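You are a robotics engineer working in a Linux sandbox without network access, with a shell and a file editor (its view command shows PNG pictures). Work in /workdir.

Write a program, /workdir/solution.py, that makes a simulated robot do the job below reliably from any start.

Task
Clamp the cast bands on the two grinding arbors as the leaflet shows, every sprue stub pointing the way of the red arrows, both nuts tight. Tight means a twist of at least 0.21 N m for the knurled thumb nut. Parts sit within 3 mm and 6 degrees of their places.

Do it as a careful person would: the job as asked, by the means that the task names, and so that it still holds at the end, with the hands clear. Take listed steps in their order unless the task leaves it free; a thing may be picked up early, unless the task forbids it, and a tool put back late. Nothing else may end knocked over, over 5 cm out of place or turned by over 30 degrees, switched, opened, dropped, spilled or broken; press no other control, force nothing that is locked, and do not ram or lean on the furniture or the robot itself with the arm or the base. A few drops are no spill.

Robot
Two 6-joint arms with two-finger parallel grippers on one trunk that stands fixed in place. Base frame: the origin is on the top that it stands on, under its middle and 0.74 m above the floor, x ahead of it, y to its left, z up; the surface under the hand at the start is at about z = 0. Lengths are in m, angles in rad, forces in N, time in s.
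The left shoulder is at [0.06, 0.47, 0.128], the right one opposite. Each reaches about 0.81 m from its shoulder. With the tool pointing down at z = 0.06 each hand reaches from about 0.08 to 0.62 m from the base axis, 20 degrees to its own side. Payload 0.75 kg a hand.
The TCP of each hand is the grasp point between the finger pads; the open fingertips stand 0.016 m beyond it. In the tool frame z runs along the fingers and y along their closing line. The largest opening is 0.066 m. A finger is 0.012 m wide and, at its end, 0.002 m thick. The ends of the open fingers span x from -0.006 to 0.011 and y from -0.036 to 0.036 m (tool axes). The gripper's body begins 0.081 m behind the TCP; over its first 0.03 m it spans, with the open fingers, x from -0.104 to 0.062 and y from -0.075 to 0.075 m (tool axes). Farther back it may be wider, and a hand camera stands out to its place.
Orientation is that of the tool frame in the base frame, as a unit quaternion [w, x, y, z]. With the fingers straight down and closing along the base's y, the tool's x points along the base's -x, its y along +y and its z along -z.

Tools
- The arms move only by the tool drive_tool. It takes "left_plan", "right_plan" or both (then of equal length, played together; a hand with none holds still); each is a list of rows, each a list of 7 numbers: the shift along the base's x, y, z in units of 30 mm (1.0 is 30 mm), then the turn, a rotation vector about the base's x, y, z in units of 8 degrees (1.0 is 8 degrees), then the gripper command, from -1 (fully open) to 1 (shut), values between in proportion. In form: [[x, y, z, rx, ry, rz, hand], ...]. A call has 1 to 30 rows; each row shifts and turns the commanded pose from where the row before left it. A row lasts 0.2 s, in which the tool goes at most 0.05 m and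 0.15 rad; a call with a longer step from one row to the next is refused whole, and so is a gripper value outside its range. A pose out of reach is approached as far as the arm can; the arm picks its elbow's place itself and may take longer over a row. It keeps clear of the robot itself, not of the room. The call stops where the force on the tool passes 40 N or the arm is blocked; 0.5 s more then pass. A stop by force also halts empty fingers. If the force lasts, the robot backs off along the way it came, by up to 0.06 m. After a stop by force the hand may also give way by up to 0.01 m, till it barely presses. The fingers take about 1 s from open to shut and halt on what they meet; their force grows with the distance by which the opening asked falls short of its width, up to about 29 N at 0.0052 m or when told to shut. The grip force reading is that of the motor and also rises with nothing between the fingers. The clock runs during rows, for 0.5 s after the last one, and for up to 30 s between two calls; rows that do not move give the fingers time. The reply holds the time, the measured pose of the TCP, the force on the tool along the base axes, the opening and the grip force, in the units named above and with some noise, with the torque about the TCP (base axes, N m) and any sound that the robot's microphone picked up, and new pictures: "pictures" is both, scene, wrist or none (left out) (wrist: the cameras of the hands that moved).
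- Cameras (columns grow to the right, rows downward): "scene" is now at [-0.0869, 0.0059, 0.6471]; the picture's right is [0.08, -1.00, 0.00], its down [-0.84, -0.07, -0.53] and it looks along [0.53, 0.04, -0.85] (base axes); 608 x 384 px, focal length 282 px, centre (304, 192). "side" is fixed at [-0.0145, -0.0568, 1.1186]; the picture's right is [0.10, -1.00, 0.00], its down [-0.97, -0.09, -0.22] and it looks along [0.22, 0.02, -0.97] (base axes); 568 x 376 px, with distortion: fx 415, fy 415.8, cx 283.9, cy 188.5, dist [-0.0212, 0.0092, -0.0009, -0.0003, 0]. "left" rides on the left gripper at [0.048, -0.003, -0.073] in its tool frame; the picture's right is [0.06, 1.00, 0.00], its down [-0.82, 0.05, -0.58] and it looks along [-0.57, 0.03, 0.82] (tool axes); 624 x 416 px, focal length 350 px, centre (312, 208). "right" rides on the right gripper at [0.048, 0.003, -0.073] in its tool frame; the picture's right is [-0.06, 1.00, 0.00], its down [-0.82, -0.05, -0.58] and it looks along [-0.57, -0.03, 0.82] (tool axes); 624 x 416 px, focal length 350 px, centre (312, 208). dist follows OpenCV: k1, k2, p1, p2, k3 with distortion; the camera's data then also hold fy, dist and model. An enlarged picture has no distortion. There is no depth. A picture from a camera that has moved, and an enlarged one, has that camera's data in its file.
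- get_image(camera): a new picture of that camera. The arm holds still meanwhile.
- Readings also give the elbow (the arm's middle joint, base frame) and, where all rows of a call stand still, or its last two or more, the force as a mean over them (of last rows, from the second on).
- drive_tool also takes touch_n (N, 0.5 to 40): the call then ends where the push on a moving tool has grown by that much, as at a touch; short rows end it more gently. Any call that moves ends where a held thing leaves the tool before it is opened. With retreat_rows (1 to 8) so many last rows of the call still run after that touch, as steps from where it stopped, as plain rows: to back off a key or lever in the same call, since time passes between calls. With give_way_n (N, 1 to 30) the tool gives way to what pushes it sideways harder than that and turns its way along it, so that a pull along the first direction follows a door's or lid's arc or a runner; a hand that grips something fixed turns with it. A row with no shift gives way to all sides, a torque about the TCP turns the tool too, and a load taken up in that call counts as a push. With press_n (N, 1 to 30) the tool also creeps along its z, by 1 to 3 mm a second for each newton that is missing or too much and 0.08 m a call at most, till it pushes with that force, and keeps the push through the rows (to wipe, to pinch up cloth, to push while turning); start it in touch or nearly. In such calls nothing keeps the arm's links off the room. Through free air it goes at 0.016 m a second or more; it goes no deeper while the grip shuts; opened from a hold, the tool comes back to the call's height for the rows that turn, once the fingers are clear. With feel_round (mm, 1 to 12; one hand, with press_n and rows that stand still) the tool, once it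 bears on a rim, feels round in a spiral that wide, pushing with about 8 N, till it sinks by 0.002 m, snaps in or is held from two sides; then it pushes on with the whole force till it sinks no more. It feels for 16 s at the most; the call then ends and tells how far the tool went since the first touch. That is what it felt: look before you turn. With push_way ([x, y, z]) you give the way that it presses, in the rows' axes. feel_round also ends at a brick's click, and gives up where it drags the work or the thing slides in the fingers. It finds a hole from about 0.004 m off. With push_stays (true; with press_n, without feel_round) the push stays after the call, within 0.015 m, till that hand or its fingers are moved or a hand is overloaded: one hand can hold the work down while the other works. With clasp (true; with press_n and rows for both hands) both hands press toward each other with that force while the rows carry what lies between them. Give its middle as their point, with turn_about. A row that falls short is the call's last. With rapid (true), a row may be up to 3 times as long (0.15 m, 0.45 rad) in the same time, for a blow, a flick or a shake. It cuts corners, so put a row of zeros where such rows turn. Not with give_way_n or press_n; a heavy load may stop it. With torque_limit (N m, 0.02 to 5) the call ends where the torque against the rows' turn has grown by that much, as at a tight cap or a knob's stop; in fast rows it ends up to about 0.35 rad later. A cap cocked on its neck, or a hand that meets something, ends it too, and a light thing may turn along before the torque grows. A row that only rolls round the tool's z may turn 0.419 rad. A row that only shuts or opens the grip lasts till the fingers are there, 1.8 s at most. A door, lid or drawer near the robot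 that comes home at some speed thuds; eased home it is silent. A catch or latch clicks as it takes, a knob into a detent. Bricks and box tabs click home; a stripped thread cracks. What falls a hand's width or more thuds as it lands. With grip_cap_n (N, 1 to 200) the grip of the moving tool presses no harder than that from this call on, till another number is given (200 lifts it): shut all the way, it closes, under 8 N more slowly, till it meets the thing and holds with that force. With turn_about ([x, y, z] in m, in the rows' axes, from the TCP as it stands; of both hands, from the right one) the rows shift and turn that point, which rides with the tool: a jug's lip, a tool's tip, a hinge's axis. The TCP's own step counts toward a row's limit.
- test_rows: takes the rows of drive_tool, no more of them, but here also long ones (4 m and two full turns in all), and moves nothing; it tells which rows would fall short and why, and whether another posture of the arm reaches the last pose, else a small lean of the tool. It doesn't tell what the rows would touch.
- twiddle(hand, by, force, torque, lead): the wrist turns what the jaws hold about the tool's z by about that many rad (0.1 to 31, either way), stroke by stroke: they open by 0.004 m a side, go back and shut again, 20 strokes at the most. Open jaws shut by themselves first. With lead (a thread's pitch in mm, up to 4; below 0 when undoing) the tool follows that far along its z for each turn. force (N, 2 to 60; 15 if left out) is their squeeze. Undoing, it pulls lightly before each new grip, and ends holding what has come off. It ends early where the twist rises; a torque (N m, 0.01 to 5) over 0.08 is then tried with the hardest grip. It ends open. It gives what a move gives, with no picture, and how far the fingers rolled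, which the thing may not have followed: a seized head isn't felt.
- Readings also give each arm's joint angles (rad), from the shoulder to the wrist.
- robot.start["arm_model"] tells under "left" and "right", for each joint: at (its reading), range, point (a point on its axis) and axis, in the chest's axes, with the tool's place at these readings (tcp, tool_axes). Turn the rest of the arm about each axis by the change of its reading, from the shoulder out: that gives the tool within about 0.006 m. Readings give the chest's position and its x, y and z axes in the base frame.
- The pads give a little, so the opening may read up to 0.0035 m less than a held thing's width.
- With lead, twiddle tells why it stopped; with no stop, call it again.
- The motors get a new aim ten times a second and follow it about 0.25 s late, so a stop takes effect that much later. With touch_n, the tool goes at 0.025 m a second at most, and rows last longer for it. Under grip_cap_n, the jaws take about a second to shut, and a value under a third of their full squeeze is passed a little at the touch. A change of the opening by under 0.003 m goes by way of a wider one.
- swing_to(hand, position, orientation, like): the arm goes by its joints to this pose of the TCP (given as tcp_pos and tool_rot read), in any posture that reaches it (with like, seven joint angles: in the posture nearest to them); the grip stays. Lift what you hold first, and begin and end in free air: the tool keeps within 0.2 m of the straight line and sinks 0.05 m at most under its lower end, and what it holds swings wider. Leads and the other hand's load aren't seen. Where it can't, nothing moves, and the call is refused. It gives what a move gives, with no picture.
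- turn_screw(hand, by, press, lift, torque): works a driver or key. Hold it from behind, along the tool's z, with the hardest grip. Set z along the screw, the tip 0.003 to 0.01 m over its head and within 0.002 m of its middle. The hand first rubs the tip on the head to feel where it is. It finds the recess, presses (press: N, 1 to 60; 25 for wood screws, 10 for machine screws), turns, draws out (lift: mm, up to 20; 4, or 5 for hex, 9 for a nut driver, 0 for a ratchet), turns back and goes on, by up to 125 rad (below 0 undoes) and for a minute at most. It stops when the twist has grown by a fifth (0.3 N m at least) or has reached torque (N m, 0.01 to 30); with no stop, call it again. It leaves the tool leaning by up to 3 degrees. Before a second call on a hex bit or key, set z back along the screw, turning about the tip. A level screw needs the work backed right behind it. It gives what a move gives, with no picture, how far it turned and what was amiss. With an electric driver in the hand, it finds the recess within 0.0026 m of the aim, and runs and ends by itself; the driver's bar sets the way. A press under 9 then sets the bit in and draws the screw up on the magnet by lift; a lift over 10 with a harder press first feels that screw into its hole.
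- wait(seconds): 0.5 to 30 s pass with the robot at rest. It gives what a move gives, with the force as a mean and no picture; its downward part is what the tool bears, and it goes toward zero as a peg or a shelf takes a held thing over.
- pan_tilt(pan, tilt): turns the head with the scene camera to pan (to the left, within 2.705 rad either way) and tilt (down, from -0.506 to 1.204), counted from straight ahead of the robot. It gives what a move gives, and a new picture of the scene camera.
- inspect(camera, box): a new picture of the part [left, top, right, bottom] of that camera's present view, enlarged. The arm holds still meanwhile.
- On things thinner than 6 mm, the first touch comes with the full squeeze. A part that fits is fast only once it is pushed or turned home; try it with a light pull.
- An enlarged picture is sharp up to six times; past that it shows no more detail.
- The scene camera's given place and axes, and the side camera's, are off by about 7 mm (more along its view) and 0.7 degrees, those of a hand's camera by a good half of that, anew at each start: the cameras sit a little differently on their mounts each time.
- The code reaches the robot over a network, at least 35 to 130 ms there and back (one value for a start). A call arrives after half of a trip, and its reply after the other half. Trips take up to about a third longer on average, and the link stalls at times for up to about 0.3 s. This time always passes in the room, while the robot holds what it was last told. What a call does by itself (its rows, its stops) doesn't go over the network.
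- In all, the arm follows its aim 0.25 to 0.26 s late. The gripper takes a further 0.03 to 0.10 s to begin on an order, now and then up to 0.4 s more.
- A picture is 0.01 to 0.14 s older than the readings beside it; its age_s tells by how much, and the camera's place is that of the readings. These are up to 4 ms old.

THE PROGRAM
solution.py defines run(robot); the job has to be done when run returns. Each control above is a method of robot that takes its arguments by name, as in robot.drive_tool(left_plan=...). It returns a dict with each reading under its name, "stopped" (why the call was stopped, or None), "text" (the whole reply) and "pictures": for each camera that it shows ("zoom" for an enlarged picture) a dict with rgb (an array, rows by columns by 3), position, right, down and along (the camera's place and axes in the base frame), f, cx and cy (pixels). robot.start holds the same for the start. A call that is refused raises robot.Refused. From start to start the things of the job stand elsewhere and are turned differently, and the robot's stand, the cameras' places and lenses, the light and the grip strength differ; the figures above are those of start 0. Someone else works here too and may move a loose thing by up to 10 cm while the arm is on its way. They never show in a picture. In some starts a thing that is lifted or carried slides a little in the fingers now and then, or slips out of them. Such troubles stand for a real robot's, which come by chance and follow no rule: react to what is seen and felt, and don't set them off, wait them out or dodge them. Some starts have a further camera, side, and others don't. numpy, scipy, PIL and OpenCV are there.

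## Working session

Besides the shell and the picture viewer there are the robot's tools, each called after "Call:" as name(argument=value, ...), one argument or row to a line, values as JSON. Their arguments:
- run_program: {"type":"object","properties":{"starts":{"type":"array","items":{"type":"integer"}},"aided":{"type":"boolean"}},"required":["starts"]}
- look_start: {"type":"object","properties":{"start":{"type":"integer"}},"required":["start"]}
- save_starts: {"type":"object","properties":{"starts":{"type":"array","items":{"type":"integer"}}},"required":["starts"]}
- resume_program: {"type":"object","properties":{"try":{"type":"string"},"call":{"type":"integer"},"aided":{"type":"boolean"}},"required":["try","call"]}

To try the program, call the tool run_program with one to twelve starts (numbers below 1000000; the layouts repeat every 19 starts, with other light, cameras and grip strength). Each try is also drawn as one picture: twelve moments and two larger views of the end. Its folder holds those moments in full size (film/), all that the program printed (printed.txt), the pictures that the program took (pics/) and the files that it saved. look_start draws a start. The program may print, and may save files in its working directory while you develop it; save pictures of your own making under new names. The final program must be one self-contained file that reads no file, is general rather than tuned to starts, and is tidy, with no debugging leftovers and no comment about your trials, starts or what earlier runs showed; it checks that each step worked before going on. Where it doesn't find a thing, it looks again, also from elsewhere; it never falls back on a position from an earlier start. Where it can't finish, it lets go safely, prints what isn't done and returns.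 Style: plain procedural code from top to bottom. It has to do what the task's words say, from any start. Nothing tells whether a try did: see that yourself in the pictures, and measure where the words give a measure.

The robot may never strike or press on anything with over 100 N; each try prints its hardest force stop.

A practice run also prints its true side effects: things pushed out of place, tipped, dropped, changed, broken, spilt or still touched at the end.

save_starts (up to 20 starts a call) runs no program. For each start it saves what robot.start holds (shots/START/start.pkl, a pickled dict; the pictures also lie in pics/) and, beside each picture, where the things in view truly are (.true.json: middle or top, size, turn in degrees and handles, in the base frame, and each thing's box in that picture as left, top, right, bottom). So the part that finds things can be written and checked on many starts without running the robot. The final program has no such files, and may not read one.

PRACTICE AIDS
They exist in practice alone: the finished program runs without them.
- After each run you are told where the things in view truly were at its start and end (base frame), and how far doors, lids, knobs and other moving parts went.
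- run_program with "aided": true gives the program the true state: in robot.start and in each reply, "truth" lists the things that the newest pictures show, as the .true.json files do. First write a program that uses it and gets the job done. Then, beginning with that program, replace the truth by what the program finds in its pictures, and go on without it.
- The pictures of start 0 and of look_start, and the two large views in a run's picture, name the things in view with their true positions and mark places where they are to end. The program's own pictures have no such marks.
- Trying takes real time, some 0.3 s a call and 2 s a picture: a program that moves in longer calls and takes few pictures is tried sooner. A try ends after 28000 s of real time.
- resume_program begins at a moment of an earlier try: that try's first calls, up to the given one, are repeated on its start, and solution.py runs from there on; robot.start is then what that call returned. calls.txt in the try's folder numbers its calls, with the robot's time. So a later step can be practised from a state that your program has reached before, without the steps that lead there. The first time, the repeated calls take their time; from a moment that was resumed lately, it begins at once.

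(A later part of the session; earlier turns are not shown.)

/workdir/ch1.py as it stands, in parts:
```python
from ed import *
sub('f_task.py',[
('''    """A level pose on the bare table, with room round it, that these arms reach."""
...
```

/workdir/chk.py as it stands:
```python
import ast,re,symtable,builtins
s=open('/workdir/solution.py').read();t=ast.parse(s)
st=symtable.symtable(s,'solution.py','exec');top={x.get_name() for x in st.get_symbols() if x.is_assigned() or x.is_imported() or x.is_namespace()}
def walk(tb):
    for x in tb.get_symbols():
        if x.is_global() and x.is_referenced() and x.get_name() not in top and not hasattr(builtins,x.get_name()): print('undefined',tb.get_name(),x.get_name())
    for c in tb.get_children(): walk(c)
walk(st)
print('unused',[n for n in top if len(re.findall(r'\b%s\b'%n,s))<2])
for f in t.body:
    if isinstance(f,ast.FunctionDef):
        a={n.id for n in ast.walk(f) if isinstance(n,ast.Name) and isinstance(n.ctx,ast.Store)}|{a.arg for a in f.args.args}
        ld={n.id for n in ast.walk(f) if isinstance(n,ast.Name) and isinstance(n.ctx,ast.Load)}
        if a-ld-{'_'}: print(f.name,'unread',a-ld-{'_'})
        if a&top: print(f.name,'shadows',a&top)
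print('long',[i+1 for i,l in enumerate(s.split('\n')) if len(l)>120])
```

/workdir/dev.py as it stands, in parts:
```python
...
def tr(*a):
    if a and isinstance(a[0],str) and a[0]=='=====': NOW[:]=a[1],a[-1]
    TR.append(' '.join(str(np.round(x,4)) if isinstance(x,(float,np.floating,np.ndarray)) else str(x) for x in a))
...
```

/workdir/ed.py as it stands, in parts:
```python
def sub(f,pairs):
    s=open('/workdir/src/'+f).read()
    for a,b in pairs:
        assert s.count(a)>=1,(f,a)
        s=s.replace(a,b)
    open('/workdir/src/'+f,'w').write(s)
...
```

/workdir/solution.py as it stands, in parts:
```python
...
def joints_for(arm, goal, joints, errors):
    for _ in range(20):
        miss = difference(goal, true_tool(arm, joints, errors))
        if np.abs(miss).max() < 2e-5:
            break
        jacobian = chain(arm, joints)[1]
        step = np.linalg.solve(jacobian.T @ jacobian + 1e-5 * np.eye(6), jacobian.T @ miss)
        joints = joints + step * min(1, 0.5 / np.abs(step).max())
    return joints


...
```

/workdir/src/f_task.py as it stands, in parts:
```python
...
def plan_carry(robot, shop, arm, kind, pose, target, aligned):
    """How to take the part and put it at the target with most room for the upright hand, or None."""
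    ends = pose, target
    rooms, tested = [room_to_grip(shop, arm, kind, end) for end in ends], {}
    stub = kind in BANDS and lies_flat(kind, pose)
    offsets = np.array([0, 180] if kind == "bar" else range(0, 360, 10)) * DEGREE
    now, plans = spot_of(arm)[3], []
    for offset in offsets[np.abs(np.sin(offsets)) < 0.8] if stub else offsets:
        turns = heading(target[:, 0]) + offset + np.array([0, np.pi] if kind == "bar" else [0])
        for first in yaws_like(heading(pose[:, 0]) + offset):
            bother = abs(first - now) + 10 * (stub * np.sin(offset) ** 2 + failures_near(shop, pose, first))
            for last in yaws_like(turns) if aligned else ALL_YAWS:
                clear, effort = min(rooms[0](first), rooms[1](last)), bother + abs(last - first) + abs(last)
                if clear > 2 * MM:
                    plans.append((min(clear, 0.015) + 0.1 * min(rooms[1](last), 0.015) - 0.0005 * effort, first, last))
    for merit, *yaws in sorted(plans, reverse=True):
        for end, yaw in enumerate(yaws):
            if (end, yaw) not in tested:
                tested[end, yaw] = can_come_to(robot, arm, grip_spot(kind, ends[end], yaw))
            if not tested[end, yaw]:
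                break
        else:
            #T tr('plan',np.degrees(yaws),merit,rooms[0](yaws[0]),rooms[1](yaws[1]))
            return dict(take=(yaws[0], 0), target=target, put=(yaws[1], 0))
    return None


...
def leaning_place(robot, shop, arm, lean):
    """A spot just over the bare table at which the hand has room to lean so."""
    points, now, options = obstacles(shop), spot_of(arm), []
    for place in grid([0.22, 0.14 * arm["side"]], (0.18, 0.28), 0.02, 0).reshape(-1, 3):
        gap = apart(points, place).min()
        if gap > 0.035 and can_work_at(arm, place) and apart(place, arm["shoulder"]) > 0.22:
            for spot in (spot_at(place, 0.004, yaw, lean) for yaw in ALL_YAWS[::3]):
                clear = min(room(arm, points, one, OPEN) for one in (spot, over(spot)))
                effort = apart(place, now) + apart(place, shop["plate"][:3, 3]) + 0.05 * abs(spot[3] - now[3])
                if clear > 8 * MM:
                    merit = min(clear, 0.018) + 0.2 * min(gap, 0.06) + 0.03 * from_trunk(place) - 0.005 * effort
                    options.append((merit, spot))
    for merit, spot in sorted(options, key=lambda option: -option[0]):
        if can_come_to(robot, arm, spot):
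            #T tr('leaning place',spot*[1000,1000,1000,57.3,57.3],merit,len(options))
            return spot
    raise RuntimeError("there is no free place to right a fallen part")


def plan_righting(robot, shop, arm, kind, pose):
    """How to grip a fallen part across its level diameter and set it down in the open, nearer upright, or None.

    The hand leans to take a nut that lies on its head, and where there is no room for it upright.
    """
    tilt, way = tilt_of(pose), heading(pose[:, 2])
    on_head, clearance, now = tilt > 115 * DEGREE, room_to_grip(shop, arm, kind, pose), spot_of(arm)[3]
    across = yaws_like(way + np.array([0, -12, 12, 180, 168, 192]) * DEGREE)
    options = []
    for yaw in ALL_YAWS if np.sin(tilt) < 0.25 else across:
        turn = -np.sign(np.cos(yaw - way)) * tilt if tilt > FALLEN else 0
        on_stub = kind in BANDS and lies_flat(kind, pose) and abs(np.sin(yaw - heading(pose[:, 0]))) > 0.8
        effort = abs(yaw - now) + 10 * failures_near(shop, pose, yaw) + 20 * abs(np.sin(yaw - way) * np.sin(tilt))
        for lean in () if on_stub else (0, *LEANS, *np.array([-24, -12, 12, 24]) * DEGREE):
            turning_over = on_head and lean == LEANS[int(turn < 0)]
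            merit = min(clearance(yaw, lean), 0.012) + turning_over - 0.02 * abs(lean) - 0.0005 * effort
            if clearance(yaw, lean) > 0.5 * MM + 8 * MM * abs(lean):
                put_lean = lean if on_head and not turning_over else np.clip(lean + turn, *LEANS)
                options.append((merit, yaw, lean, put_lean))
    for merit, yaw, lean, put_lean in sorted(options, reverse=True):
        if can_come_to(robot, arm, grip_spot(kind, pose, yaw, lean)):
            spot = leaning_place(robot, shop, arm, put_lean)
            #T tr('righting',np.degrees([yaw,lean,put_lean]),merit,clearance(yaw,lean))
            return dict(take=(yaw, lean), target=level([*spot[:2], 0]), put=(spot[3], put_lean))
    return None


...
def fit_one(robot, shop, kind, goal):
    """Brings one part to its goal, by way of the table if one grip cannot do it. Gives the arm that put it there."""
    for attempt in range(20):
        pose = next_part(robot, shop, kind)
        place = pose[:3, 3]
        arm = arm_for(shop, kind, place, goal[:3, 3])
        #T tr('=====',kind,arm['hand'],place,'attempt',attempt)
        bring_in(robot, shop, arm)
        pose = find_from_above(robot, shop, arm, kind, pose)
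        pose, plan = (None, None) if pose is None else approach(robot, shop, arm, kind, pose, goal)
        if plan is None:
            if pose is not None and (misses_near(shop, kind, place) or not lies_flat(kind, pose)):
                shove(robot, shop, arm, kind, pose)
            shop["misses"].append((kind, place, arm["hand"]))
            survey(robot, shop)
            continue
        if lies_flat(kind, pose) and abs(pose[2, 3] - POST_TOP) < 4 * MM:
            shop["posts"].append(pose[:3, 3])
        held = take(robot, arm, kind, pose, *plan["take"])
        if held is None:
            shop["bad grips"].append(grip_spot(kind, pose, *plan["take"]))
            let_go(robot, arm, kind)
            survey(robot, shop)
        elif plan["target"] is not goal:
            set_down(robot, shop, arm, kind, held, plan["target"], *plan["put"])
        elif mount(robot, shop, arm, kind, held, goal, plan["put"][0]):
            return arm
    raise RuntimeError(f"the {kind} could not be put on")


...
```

```bash
cd /workdir; cat src/c_find.py src/c_tumbled.py | grep -v '^ *#T '
```

```text
# ---------------------------------------------------------------- finding the parts

def likeness(view, kind, blur=0.8):
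    """From 0 to 1, how much each pixel has the kind's colour. On a log scale, shadows change only the lightness."""
    r, g, b = np.moveaxis(np.log(cv2.GaussianBlur(view["rgb"], (0, 0), blur) + 6), -1, 0)
    red, yellow, saturation_leeway, hue_leeway, light, light_leeway = COLOURS[kind]
    saturation = np.hypot(red, yellow)
    along, across = ((r - g) * red + (g - b) * yellow) / saturation, ((g - b) * red - (r - g) * yellow) / saturation
    across = across * np.clip(saturation / np.maximum(along, 1e-3), 1, 2 if saturation > 0.1 else 1)
    off = (((along - saturation) / saturation_leeway) ** 2 + (across / hue_leeway) ** 2
           + (((r + g + b) / 3 - light) / light_leeway) ** 2)
    return np.exp(-off / 2).astype(np.float32)


def shifted(image, offset):
    matrix = np.array([[1, 0, -offset[1]], [0, 1, -offset[0]]], np.float32)
    return cv2.warpAffine(image, matrix, image.shape[::-1], borderMode=cv2.BORDER_REPLICATE)


def round_scores(view, image, kind, points, step):
    """How well a round part stands out on all sides if it stood at each of the grid's points."""
    outer, bore, height, _, curve = SHAPES[kind]
    top, foot = (sample(image, project(view, points + [0, 0, z])) for z in (height - curve / 3, curve / 3))
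    towards = view["pose"][:2, 3] - points[..., :2]
    contrasts = []
    for angle in np.arange(16) * np.pi / 8:
        out = np.array([np.cos(angle), np.sin(angle)])
        beyond = out * (outer + 1.3 * MM) / step
        beside = np.where(towards @ out > 0, shifted(foot, beyond), shifted(top, beyond))
        contrasts.append(shifted(top, out * (outer - MM) / step) - beside)
    score = np.sort(contrasts, 0)[:-2].mean(0)
    inner = arc(0, 7.5 * MM if kind == "nut" else 0.5 * bore, count=8)[:, :2]
    within = np.mean([shifted(top, offset / step) for offset in inner], 0)
    if kind == "nut":
        score = np.minimum(score, within - 0.2)
    elif kind == "yellow band":
        score = score - within
    return score * in_sight(view, project(view, points + [0, 0, height]))


def blob_scores(view, image, kind, points, step):
    """How well a patch of the part's colour and size stands out at each of the grid's points, whatever its shape."""
    pixels = project(view, points + [0, 0, SHAPES[kind][2] / 2])
    disc = arc(0, SHAPES[kind][0] + MM)[:, :2]
    return stand_out(sample(image, pixels), in_sight(view, pixels), [disc], 0, step, 5 * MM)


def bar_scores(view, image, points, step, yaws):
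    pixels = project(view, points + [0, 0, SHAPES["bar"][2]])
    plane, seen = sample(image, pixels), in_sight(view, pixels)
    return np.array([stand_out(plane, seen, [bar_corners()], yaw, step, 7 * MM) for yaw in yaws])


def match_part(view, image, kind, around, reach):
    """The best match of the part within reach of a pose and at its height. Gives a level pose and its score."""
    step = 0.8 * MM if kind == "bar" else 0.45 * MM
    points = grid(around[:2, 3], (reach + (0.07 if kind == "bar" else 0.016),) * 2, step, around[2, 3])
    if kind == "bar":
        yaws = heading(around[:, 0]) + np.arange(-9, 10, 1.5) * DEGREE
        scores = bar_scores(view, image, points, step, yaws)
    else:
        yaws, scores = [heading(around[:, 0])], round_scores(view, image, kind, points, step)[None]
    pose, score = best_of(points, yaws, scores * (apart(points, around[:3, 3]) < reach))
    pose[2, 3] = around[2, 3]
    return pose, score


def fit_part(view, image, kind, pose, spread, on_arbor=False):
    """Fits the part's outline to the picture's edges, once by way of those of its colour. Gives pose and support."""
    eye = carried(np.linalg.inv(pose), view["pose"][:3, 3])
    outline = part_outline(kind, eye)
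    if on_arbor:
        outline = outline[outline[:, :2] @ eye[:2] > -0.3 * SHAPES[kind][0] * apart(eye, [0, 0])]
    tinted = dict(view, rgb=np.dstack([100 * image] * 3))
    starts = [track(first, outline, pose, spread, (1.2, 0.8, 0.5))[0] for first in (tinted, view)]
    fits = [track(view, outline, pose, spread, (0.3, 0.25), start) for start in starts]
    step, _, support = max(fits, key=lambda fit: fit[2])
    return nudged(pose, step), support


def fit_freely(view, image, kind, pose, spread):
    """As fit_part, but from several starts where one could mislead: along the bar, and within the nut's knurl."""
    shifts = [np.zeros(3)]
    if kind == "bar":
        shifts = np.outer(np.arange(-12, 13, 2), pose[:3, 0])
    if kind == "nut":
        sight = (pose[:3, 3] - view["pose"][:3, 3]) / np.linalg.norm(pose[:3, 3] - view["pose"][:3, 3])
        shifts = [depth * sight + side * view["pose"][:3, 1] for depth, side in product((-3, 0, 3, 6), (-1.5, 0, 1.5))]
    starts = [frame(pose[:3, 3] + shift * MM, pose[:3, :3]) for shift in shifts]
    return max((fit_part(view, image, kind, start, spread) for start in starts), key=lambda fit: fit[1])


def along_stub(view, image, kind, pose):
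    """The band's pose turned so that its x runs along the sprue stub, and how clearly the stub shows."""
    outer, _, height, _, _ = SHAPES[kind]
    angles = np.arange(720) * np.pi / 360
    out = np.c_[np.cos(angles), np.sin(angles), 0 * angles]
    across = np.cross([0, 0, 1], out)
    spine = (outer + np.linspace(1.8, 3.6, 5)[:, None, None] * MM) * out + [0, 0, height / 2]
    offsets = np.array([-2.4, -1.8, -0.8, 0, 0.8, 1.8, 2.4]) * MM
    pixels = [project(view, carried(pose, spine + offset * across)) for offset in offsets]
    strips = np.array([sample(image, p).mean(0) for p in pixels])
    middle = strips[2:5].mean(0)
    contrast = np.minimum(middle - strips[:2].mean(0), middle - strips[5:].mean(0))
    seen = np.all([in_sight(view, p) for p in pixels[1:-1]], (0, 1))
    contrast = ndimage.gaussian_filter1d(contrast * seen, 2, mode="wrap")
    return pose @ level([0, 0, 0], angles[contrast.argmax()]), contrast.max()


# ---------------------------------------------------------------- parts that have fallen

@lru_cache(None)
def pieces_of(kind):
    """Points on the surface of each convex piece of the part, from below up."""
    outer, _, height, bulge, curve = SHAPES[kind]
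    if kind == "bar":
        return [np.array([[x, y, z] for x, y in bar_corners() for z in (0, height)])]
    drums = [(BOSS[0], 0, BOSS[1]), (outer, BOSS[1], height)] if kind == "nut" else [(outer, 0, height)]
    return [np.vstack([arc([0, 0, z], radius - inset * bulge, count=40)[:, :3]
                       for z, inset in ((low, 0.6), (low + 0.5 * curve, 0), (high - 0.5 * curve, 0), (high, 0.6))])
            for radius, low, high in drums]


def middle_of(kind, pose):
    """The middle of what the fingers grip."""
    return carried(pose, [0, 0, (SHAPES[kind][2] + (BOSS[1] if kind == "nut" else 0)) / 2])


def foot_of(kind, pose):
    return carried(pose, np.vstack(pieces_of(kind)))[:, 2].min()


def top_of(kind, pose):
    return carried(pose, np.vstack(pieces_of(kind)))[:, 2].max()


def tilt_of(pose):
    return np.arccos(np.clip(pose[2, 2], -1, 1))


def lies_flat(kind, pose):
    return tilt_of(pose) < (3 if kind == "bar" else 10) * DEGREE


def shadow_of(view, pose, points, z):
    """The points' hull as the camera sees it against the level z, and which of them make it."""
    flat = at_height(view, carried(pose, points), z)[:, :2].astype(np.float32)
    hull = cv2.convexHull(flat, returnPoints=False)[:, 0]
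    return flat[hull], hull


def inside(view, pose, rows, polygon, z):
    flat = at_height(view, carried(pose, rows[:, :3]), z)[:, :2]
    return np.array([cv2.pointPolygonTest(polygon, tuple(point), True) for point in flat])


def fallen_outline(view, kind, pose):
    """The edges of a part in any attitude that the camera sees."""
    outer, bore, height, bulge, _ = SHAPES[kind]
    eye, z = carried(np.linalg.inv(pose), view["pose"][:3, 3]), pose[2, 3]
    edges, nearer = [], None
    for piece in pieces_of(kind)[::1 if eye[2] < BOSS[1] else -1]:
        polygon, hull = shadow_of(view, pose, piece, z)
        lengths = np.cumsum(apart(polygon, np.roll(polygon, 1, 0)))
        marks = np.arange(0, lengths[-1], lengths[-1] / 60)
        before, point, after = (
            np.array([np.interp(marks + offset, lengths, c, period=lengths[-1]) for c in piece[hull].T]).T
            for offset in (-0.5 * MM, 0, 0.5 * MM))
        rows = np.hstack([point, (after - before) / MM])
        edges.append(rows if nearer is None else rows[inside(view, pose, rows, nearer, z) < -0.5 * MM])
        nearer = polygon
    if kind != "bar" and abs(eye[2] - height / 2) > 0.25 * np.linalg.norm(eye):
        near, far = (height, 0) if eye[2] > 0 else (0, height)
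        mouth, far_end = arc([0, 0, near], bore, count=36), arc([0, 0, far], bore, count=36)
        edges.append(mouth)
        if kind != "nut":
            edges.append(far_end[inside(view, pose, far_end, shadow_of(view, pose, mouth[:, :3], z)[0], z) > 0.7 * MM])
        faces = [(BOSS[0], 0), (outer, BOSS[1])] if kind == "nut" and near == 0 else [(outer, near)]
        if kind not in BANDS and apart(eye, [0, 0]) > 0.2 * np.linalg.norm(eye):
            edges += [arc([0, 0, at], radius - 0.3 * bulge, heading(eye), 1.0, 12) for radius, at in faces]
    return np.vstack(edges)


@lru_cache(None)
def attitudes_of(kind):
    if kind == "bar":
        return [rotation([0, 0, yaw]) @ rotation([tilt, 0, 0])
                for yaw in np.arange(0, 180, 4) * DEGREE for tilt in (0, np.pi / 2)]
    tilts = np.arange(0, 181 if kind == "nut" else 91, 15) * DEGREE
    return [rotation([0, 0, yaw]) @ rotation([0, tilt, 0])
            for tilt in tilts for yaw in np.linspace(0, 2 * np.pi, int(24 * np.sin(tilt)) + 1, endpoint=False)]


def match_fallen(view, image, kind, around, reach):
    """For each attitude and height, the pose within reach that matches the part's colour best, with its score."""
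    step, size = (1.5 * MM, 0.07) if kind == "bar" else (0.7 * MM, 0.018)
    _, bore, height, _, _ = SHAPES[kind]
    image, matches = cv2.GaussianBlur(image, (0, 0), 1), []
    for z in (0.009, 0.024):
        centre = at_height(view, around, z)
        points = grid(centre[:2], (reach + size,) * 2, step, z)
        pixels = project(view, points)
        plane, near = sample(image, pixels) * in_sight(view, pixels), apart(points, centre) < reach
        for axes in attitudes_of(kind):
            pose = frame(centre - middle_of(kind, frame(0, axes)), axes)
            polygons = [shadow_of(view, pose, piece, z)[0] - centre[:2] for piece in pieces_of(kind)]
            mouths = [shadow_of(view, pose, arc([0, 0, end], bore)[:, :3], z)[0] for end in (0, height)]
            area, hole = cv2.intersectConvexConvex(*(1000 * mouth for mouth in mouths))
            holes = [hole[:, 0] / 1000 - centre[:2]] if area > 4 and kind != "bar" else []
            scores = filtered(plane, np.subtract(*stencils(polygons, step, 3 * step, holes))) * near
            cell = np.unravel_index(scores.argmax(), scores.shape)
            matches.append((scores[cell], frame(pose[:3, 3] + points[cell] - centre, axes)))
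    return sorted(matches, key=lambda match: -match[0])


def locate_fallen(view, image, kind, around, reach):
    """The pose in any attitude that explains most edges, with its score and support."""
    tinted, fits = dict(view, rgb=np.dstack([100 * image] * 3)), []
    for score, start in match_fallen(view, image, kind, around, reach)[:80 if kind == "nut" else 30]:
        sight = start[:3, 3] - view["pose"][:3, 3]
        spread = variances(1.5 * MM, 1.5 * MM, 0.12, 0.12)
        spread[:3, :3] += np.outer(sight, sight) * 0.05 ** 2
        for first in (tinted, view):
            pose = start
            for source, reaches in ((first, (1.0, 0.7)), (view, (0.5, 0.35)), (view, (0.3, 0.25))):
                outline = fallen_outline(view, kind, pose)
                step, _, support = track(source, outline, pose, spread, reaches)
                pose = nudged(pose, step)
            fits.append(((support - 0.25) * np.sqrt(len(outline) / 100) + 0.5 * score, pose, score, support))
    _, pose, score, support = max(fits, key=lambda fit: fit[0])
    if kind != "nut" and pose[2, 2] < 0:
        pose = pose @ frame([0, 0, SHAPES[kind][2]], np.diag([1, -1, -1]))
    sunk, middle = -1.5 * MM - foot_of(kind, pose), middle_of(kind, pose)
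    if 0 < sunk < 0.015:
        pose[:3, 3] += at_height(view, middle, middle[2] + sunk) - middle
    return pose, score, support


def face_relief(view, pose):
    """How strongly, on most sides, an edge runs round within the top of a nut that is taken to stand upright."""
    radii = np.arange(6.2, 11.2, 0.1)[:, None, None] * MM
    points = radii * arc(0, 1, count=48)[:, :3] + [0, 0, SHAPES["nut"][2]]
    grey = cv2.GaussianBlur(view["rgb"][..., :2].mean(2), (0, 0), 0.7)
    light = np.log(sample(grey, project(view, carried(pose, points))) + 10)
    light = ndimage.gaussian_filter(light, (1.5, 0.5), mode=("nearest", "wrap"))
    return np.median(np.abs(light[6:] - light[:-6]).max(0))


def levels_of(kind):
    """The heights at which the part may stand, the usual one first."""
    return {"nut": (0, PLATE_TOP), "bar": (REST_TOP, 0)}.get(kind, (POST_TOP, PLATE_TOP, 0))


def locate_upright(view, image, kind, around, reach):
    """The level pose that fits the part best, with its score and support."""
    half, fits = np.array([0, 0, SHAPES[kind][2] / 2]), []
    for z in levels_of(kind):
        start = level(at_height(view, carried(around, half), z + half[2]) - half, heading(around[:, 0]))
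        pose, score = match_part(view, image, kind, start, reach)
        pose, support = fit_freely(view, image, kind, pose, variances(3 * MM, 2.5 * MM, 0.004, 0.03))
        usual = abs(z - around[2, 3]) < 5 * MM
        merit = support + 0.3 * score - 0.02 * abs(pose[2, 3] - z) / MM + 0.08 * usual
        pose[:3, 3] = at_height(view, pose[:3, 3], np.clip(pose[2, 3], z - 2.5 * MM, z + 2.5 * MM))
        fits.append((merit, pose, score, support))
    return max(fits, key=lambda fit: fit[0])[1:]


def locate(view, kind, around, reach):
    """The pose of a part that lies within reach of the given one, or None."""
    image = likeness(view, kind, 1.0)
    pose, score, support = locate_upright(view, image, kind, around, reach)
    if score < 0.2 or (kind == "nut" and face_relief(view, pose) > 0.07):
        support = 0
    if support < 0.8:
        fallen, fallen_score, fallen_support = locate_fallen(view, image, kind, middle_of(kind, around), reach)
        tilted = tilt_of(fallen) > (3 * DEGREE if kind == "bar" else FALLEN)
        better = support < 0.5 or (kind != "nut" and tilted and fallen_support > support + 0.05)
        if better and fallen_score > max(0.2, 0.92 - fallen_support):
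            pose, support = fallen, fallen_support
    if support < 0.45 or not -0.01 < foot_of(kind, pose) < 0.04:
        return None
    if kind in BANDS and lies_flat(kind, pose):
        pose, clarity = along_stub(view, image, kind, pose)
        if clarity < 0.1:
            return None
    return pose
```

```bash
cd /workdir; cat > ch2.py <<'E'
from ed import *
sub('f_task.py',[
("for merit, *yaws in sorted(plans, reverse=True):","for _, *yaws in sorted(plans, reverse=True):"),
("#T tr('plan',np.degrees(yaws),merit,","#T tr('plan',np.degrees(yaws),_,"),
("for merit, spot in sorted(options, key=lambda option: -option[0]):","for _, spot in sorted(options, key=lambda option: -option[0]):"),
("57.3,57.3],merit,len(options))","57.3,57.3],_,len(options))"),
("for merit, yaw, lean, put_lean in sorted(options, reverse=True):","for _, yaw, lean, put_lean in sorted(options, reverse=True):"),
("np.degrees([yaw,lean,put_lean]),merit,","np.degrees([yaw,lean,put_lean]),_,"),
("    for attempt in range(20):","    for _ in range(20):"),
("place,'attempt',attempt)","place,'attempt',_)")])
E
python3 ch2.py && ./build.sh final && python3 chk.py; cat -s solution.py | head -12; python3 - <<'E'
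import re
s=open('/workdir/solution.py').read()
print('runs of 3+ blank lines:',[s[:m.start()].count('\n')+1 for m in re.finditer(r'\n{4,}',s)])
E
tail -45 solution.py
```

```text
1851 solution.py
unused []
long []
"""Stacks bands, spacers and collars on the two grinding arbors, bridges them and tightens the nuts.

Lengths are in m and angles in rad. A pose is a 4 x 4 matrix in the base frame. A "spot" is
[x, y, z, yaw, lean] of the point between the fingertips. With no lean, the fingers point straight down;
the lean turns the hand about the line along which they close.
"""
import re
from functools import lru_cache
from itertools import product

import cv2
import numpy as np
runs of 3+ blank lines: [784, 1213]
            return arm
    raise RuntimeError(f"the {kind} could not be put on")


def assemble(robot, shop):
    survey(robot, shop)
    for arm in shop["arms"]:
        bring_in(robot, shop, arm)
        calibrate(robot, shop, arm)
    z, mounted = SEAT, []
    for step in STEPS:
        for kind, arbor in zip(step, ARBORS if len(step) == 2 else [ARBORS.mean(0)]):
            goal = shop["plate"] @ level(arbor + [0, 0, z], np.pi / 2 if kind == "bar" else np.pi)
            mounted.append((fit_one(robot, shop, kind, goal), goal))
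            shop["needed"].remove(kind)
        z += SHAPES[step[0]][2]
    # The stacks may settle under the nuts, so both are gone over once more.
    for side, (arm, goal) in zip(HANDS, mounted[-2:]):
        bring_in(robot, shop, arm)
        twist = tighten(robot, shop, arm, goal, seated=True)
        if not twist:
            raise RuntimeError(f"the {side} nut is no longer on its stud")
        print(f"The {side} nut is tight: {twist:.2f} N m.")


def release(robot, arm):
    """Lowers whatever the fingers hold till it rests on something, and opens them."""
    if arm["opening"] == 0:
        if arm["gap"] > 3 * MM:
            rows = max(1, int(spot_of(arm)[2] / (4 * MM)))
            send(robot, arm, [np.array([0, 0, -4 * MM, 0, 0, 0])] * rows, touch_n=14)
        set_opening(robot, arm, arm["gap"] + 12 * MM)


def run(robot):
    shop = {"arms": [new_arm(robot.start, hand) for hand in HANDS], "needed": [kind for step in STEPS for kind in step],
            "misses": [], "bad grips": [], "posts": []}
    try:
        assemble(robot, shop)
    except (RuntimeError, ValueError, cv2.error, robot.Refused) as trouble:
        print(f"Stopped: {trouble}. Not done: {', '.join(shop['needed']) or 'the last check of the nuts'}.")
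    for arm in shop["arms"]:
        release(robot, arm)
        park(robot, shop, arm)
```

```bash
cd /workdir; python3 - <<'E'
import glob
for f in sorted(glob.glob('/workdir/src/*.py')):
    s=open(f).read().rstrip('\n')
    open(f,'w').write(s+('\n' if f.endswith('f_task.py') else '\n\n\n'))
E
./build.sh final && python3 chk.py; md5sum solution.py; cp solution.py final_candidate_1.py
```

```text
1848 solution.py
unused []
long []
51785714fb4d0154fe3d12ee555a83ad  solution.py
```

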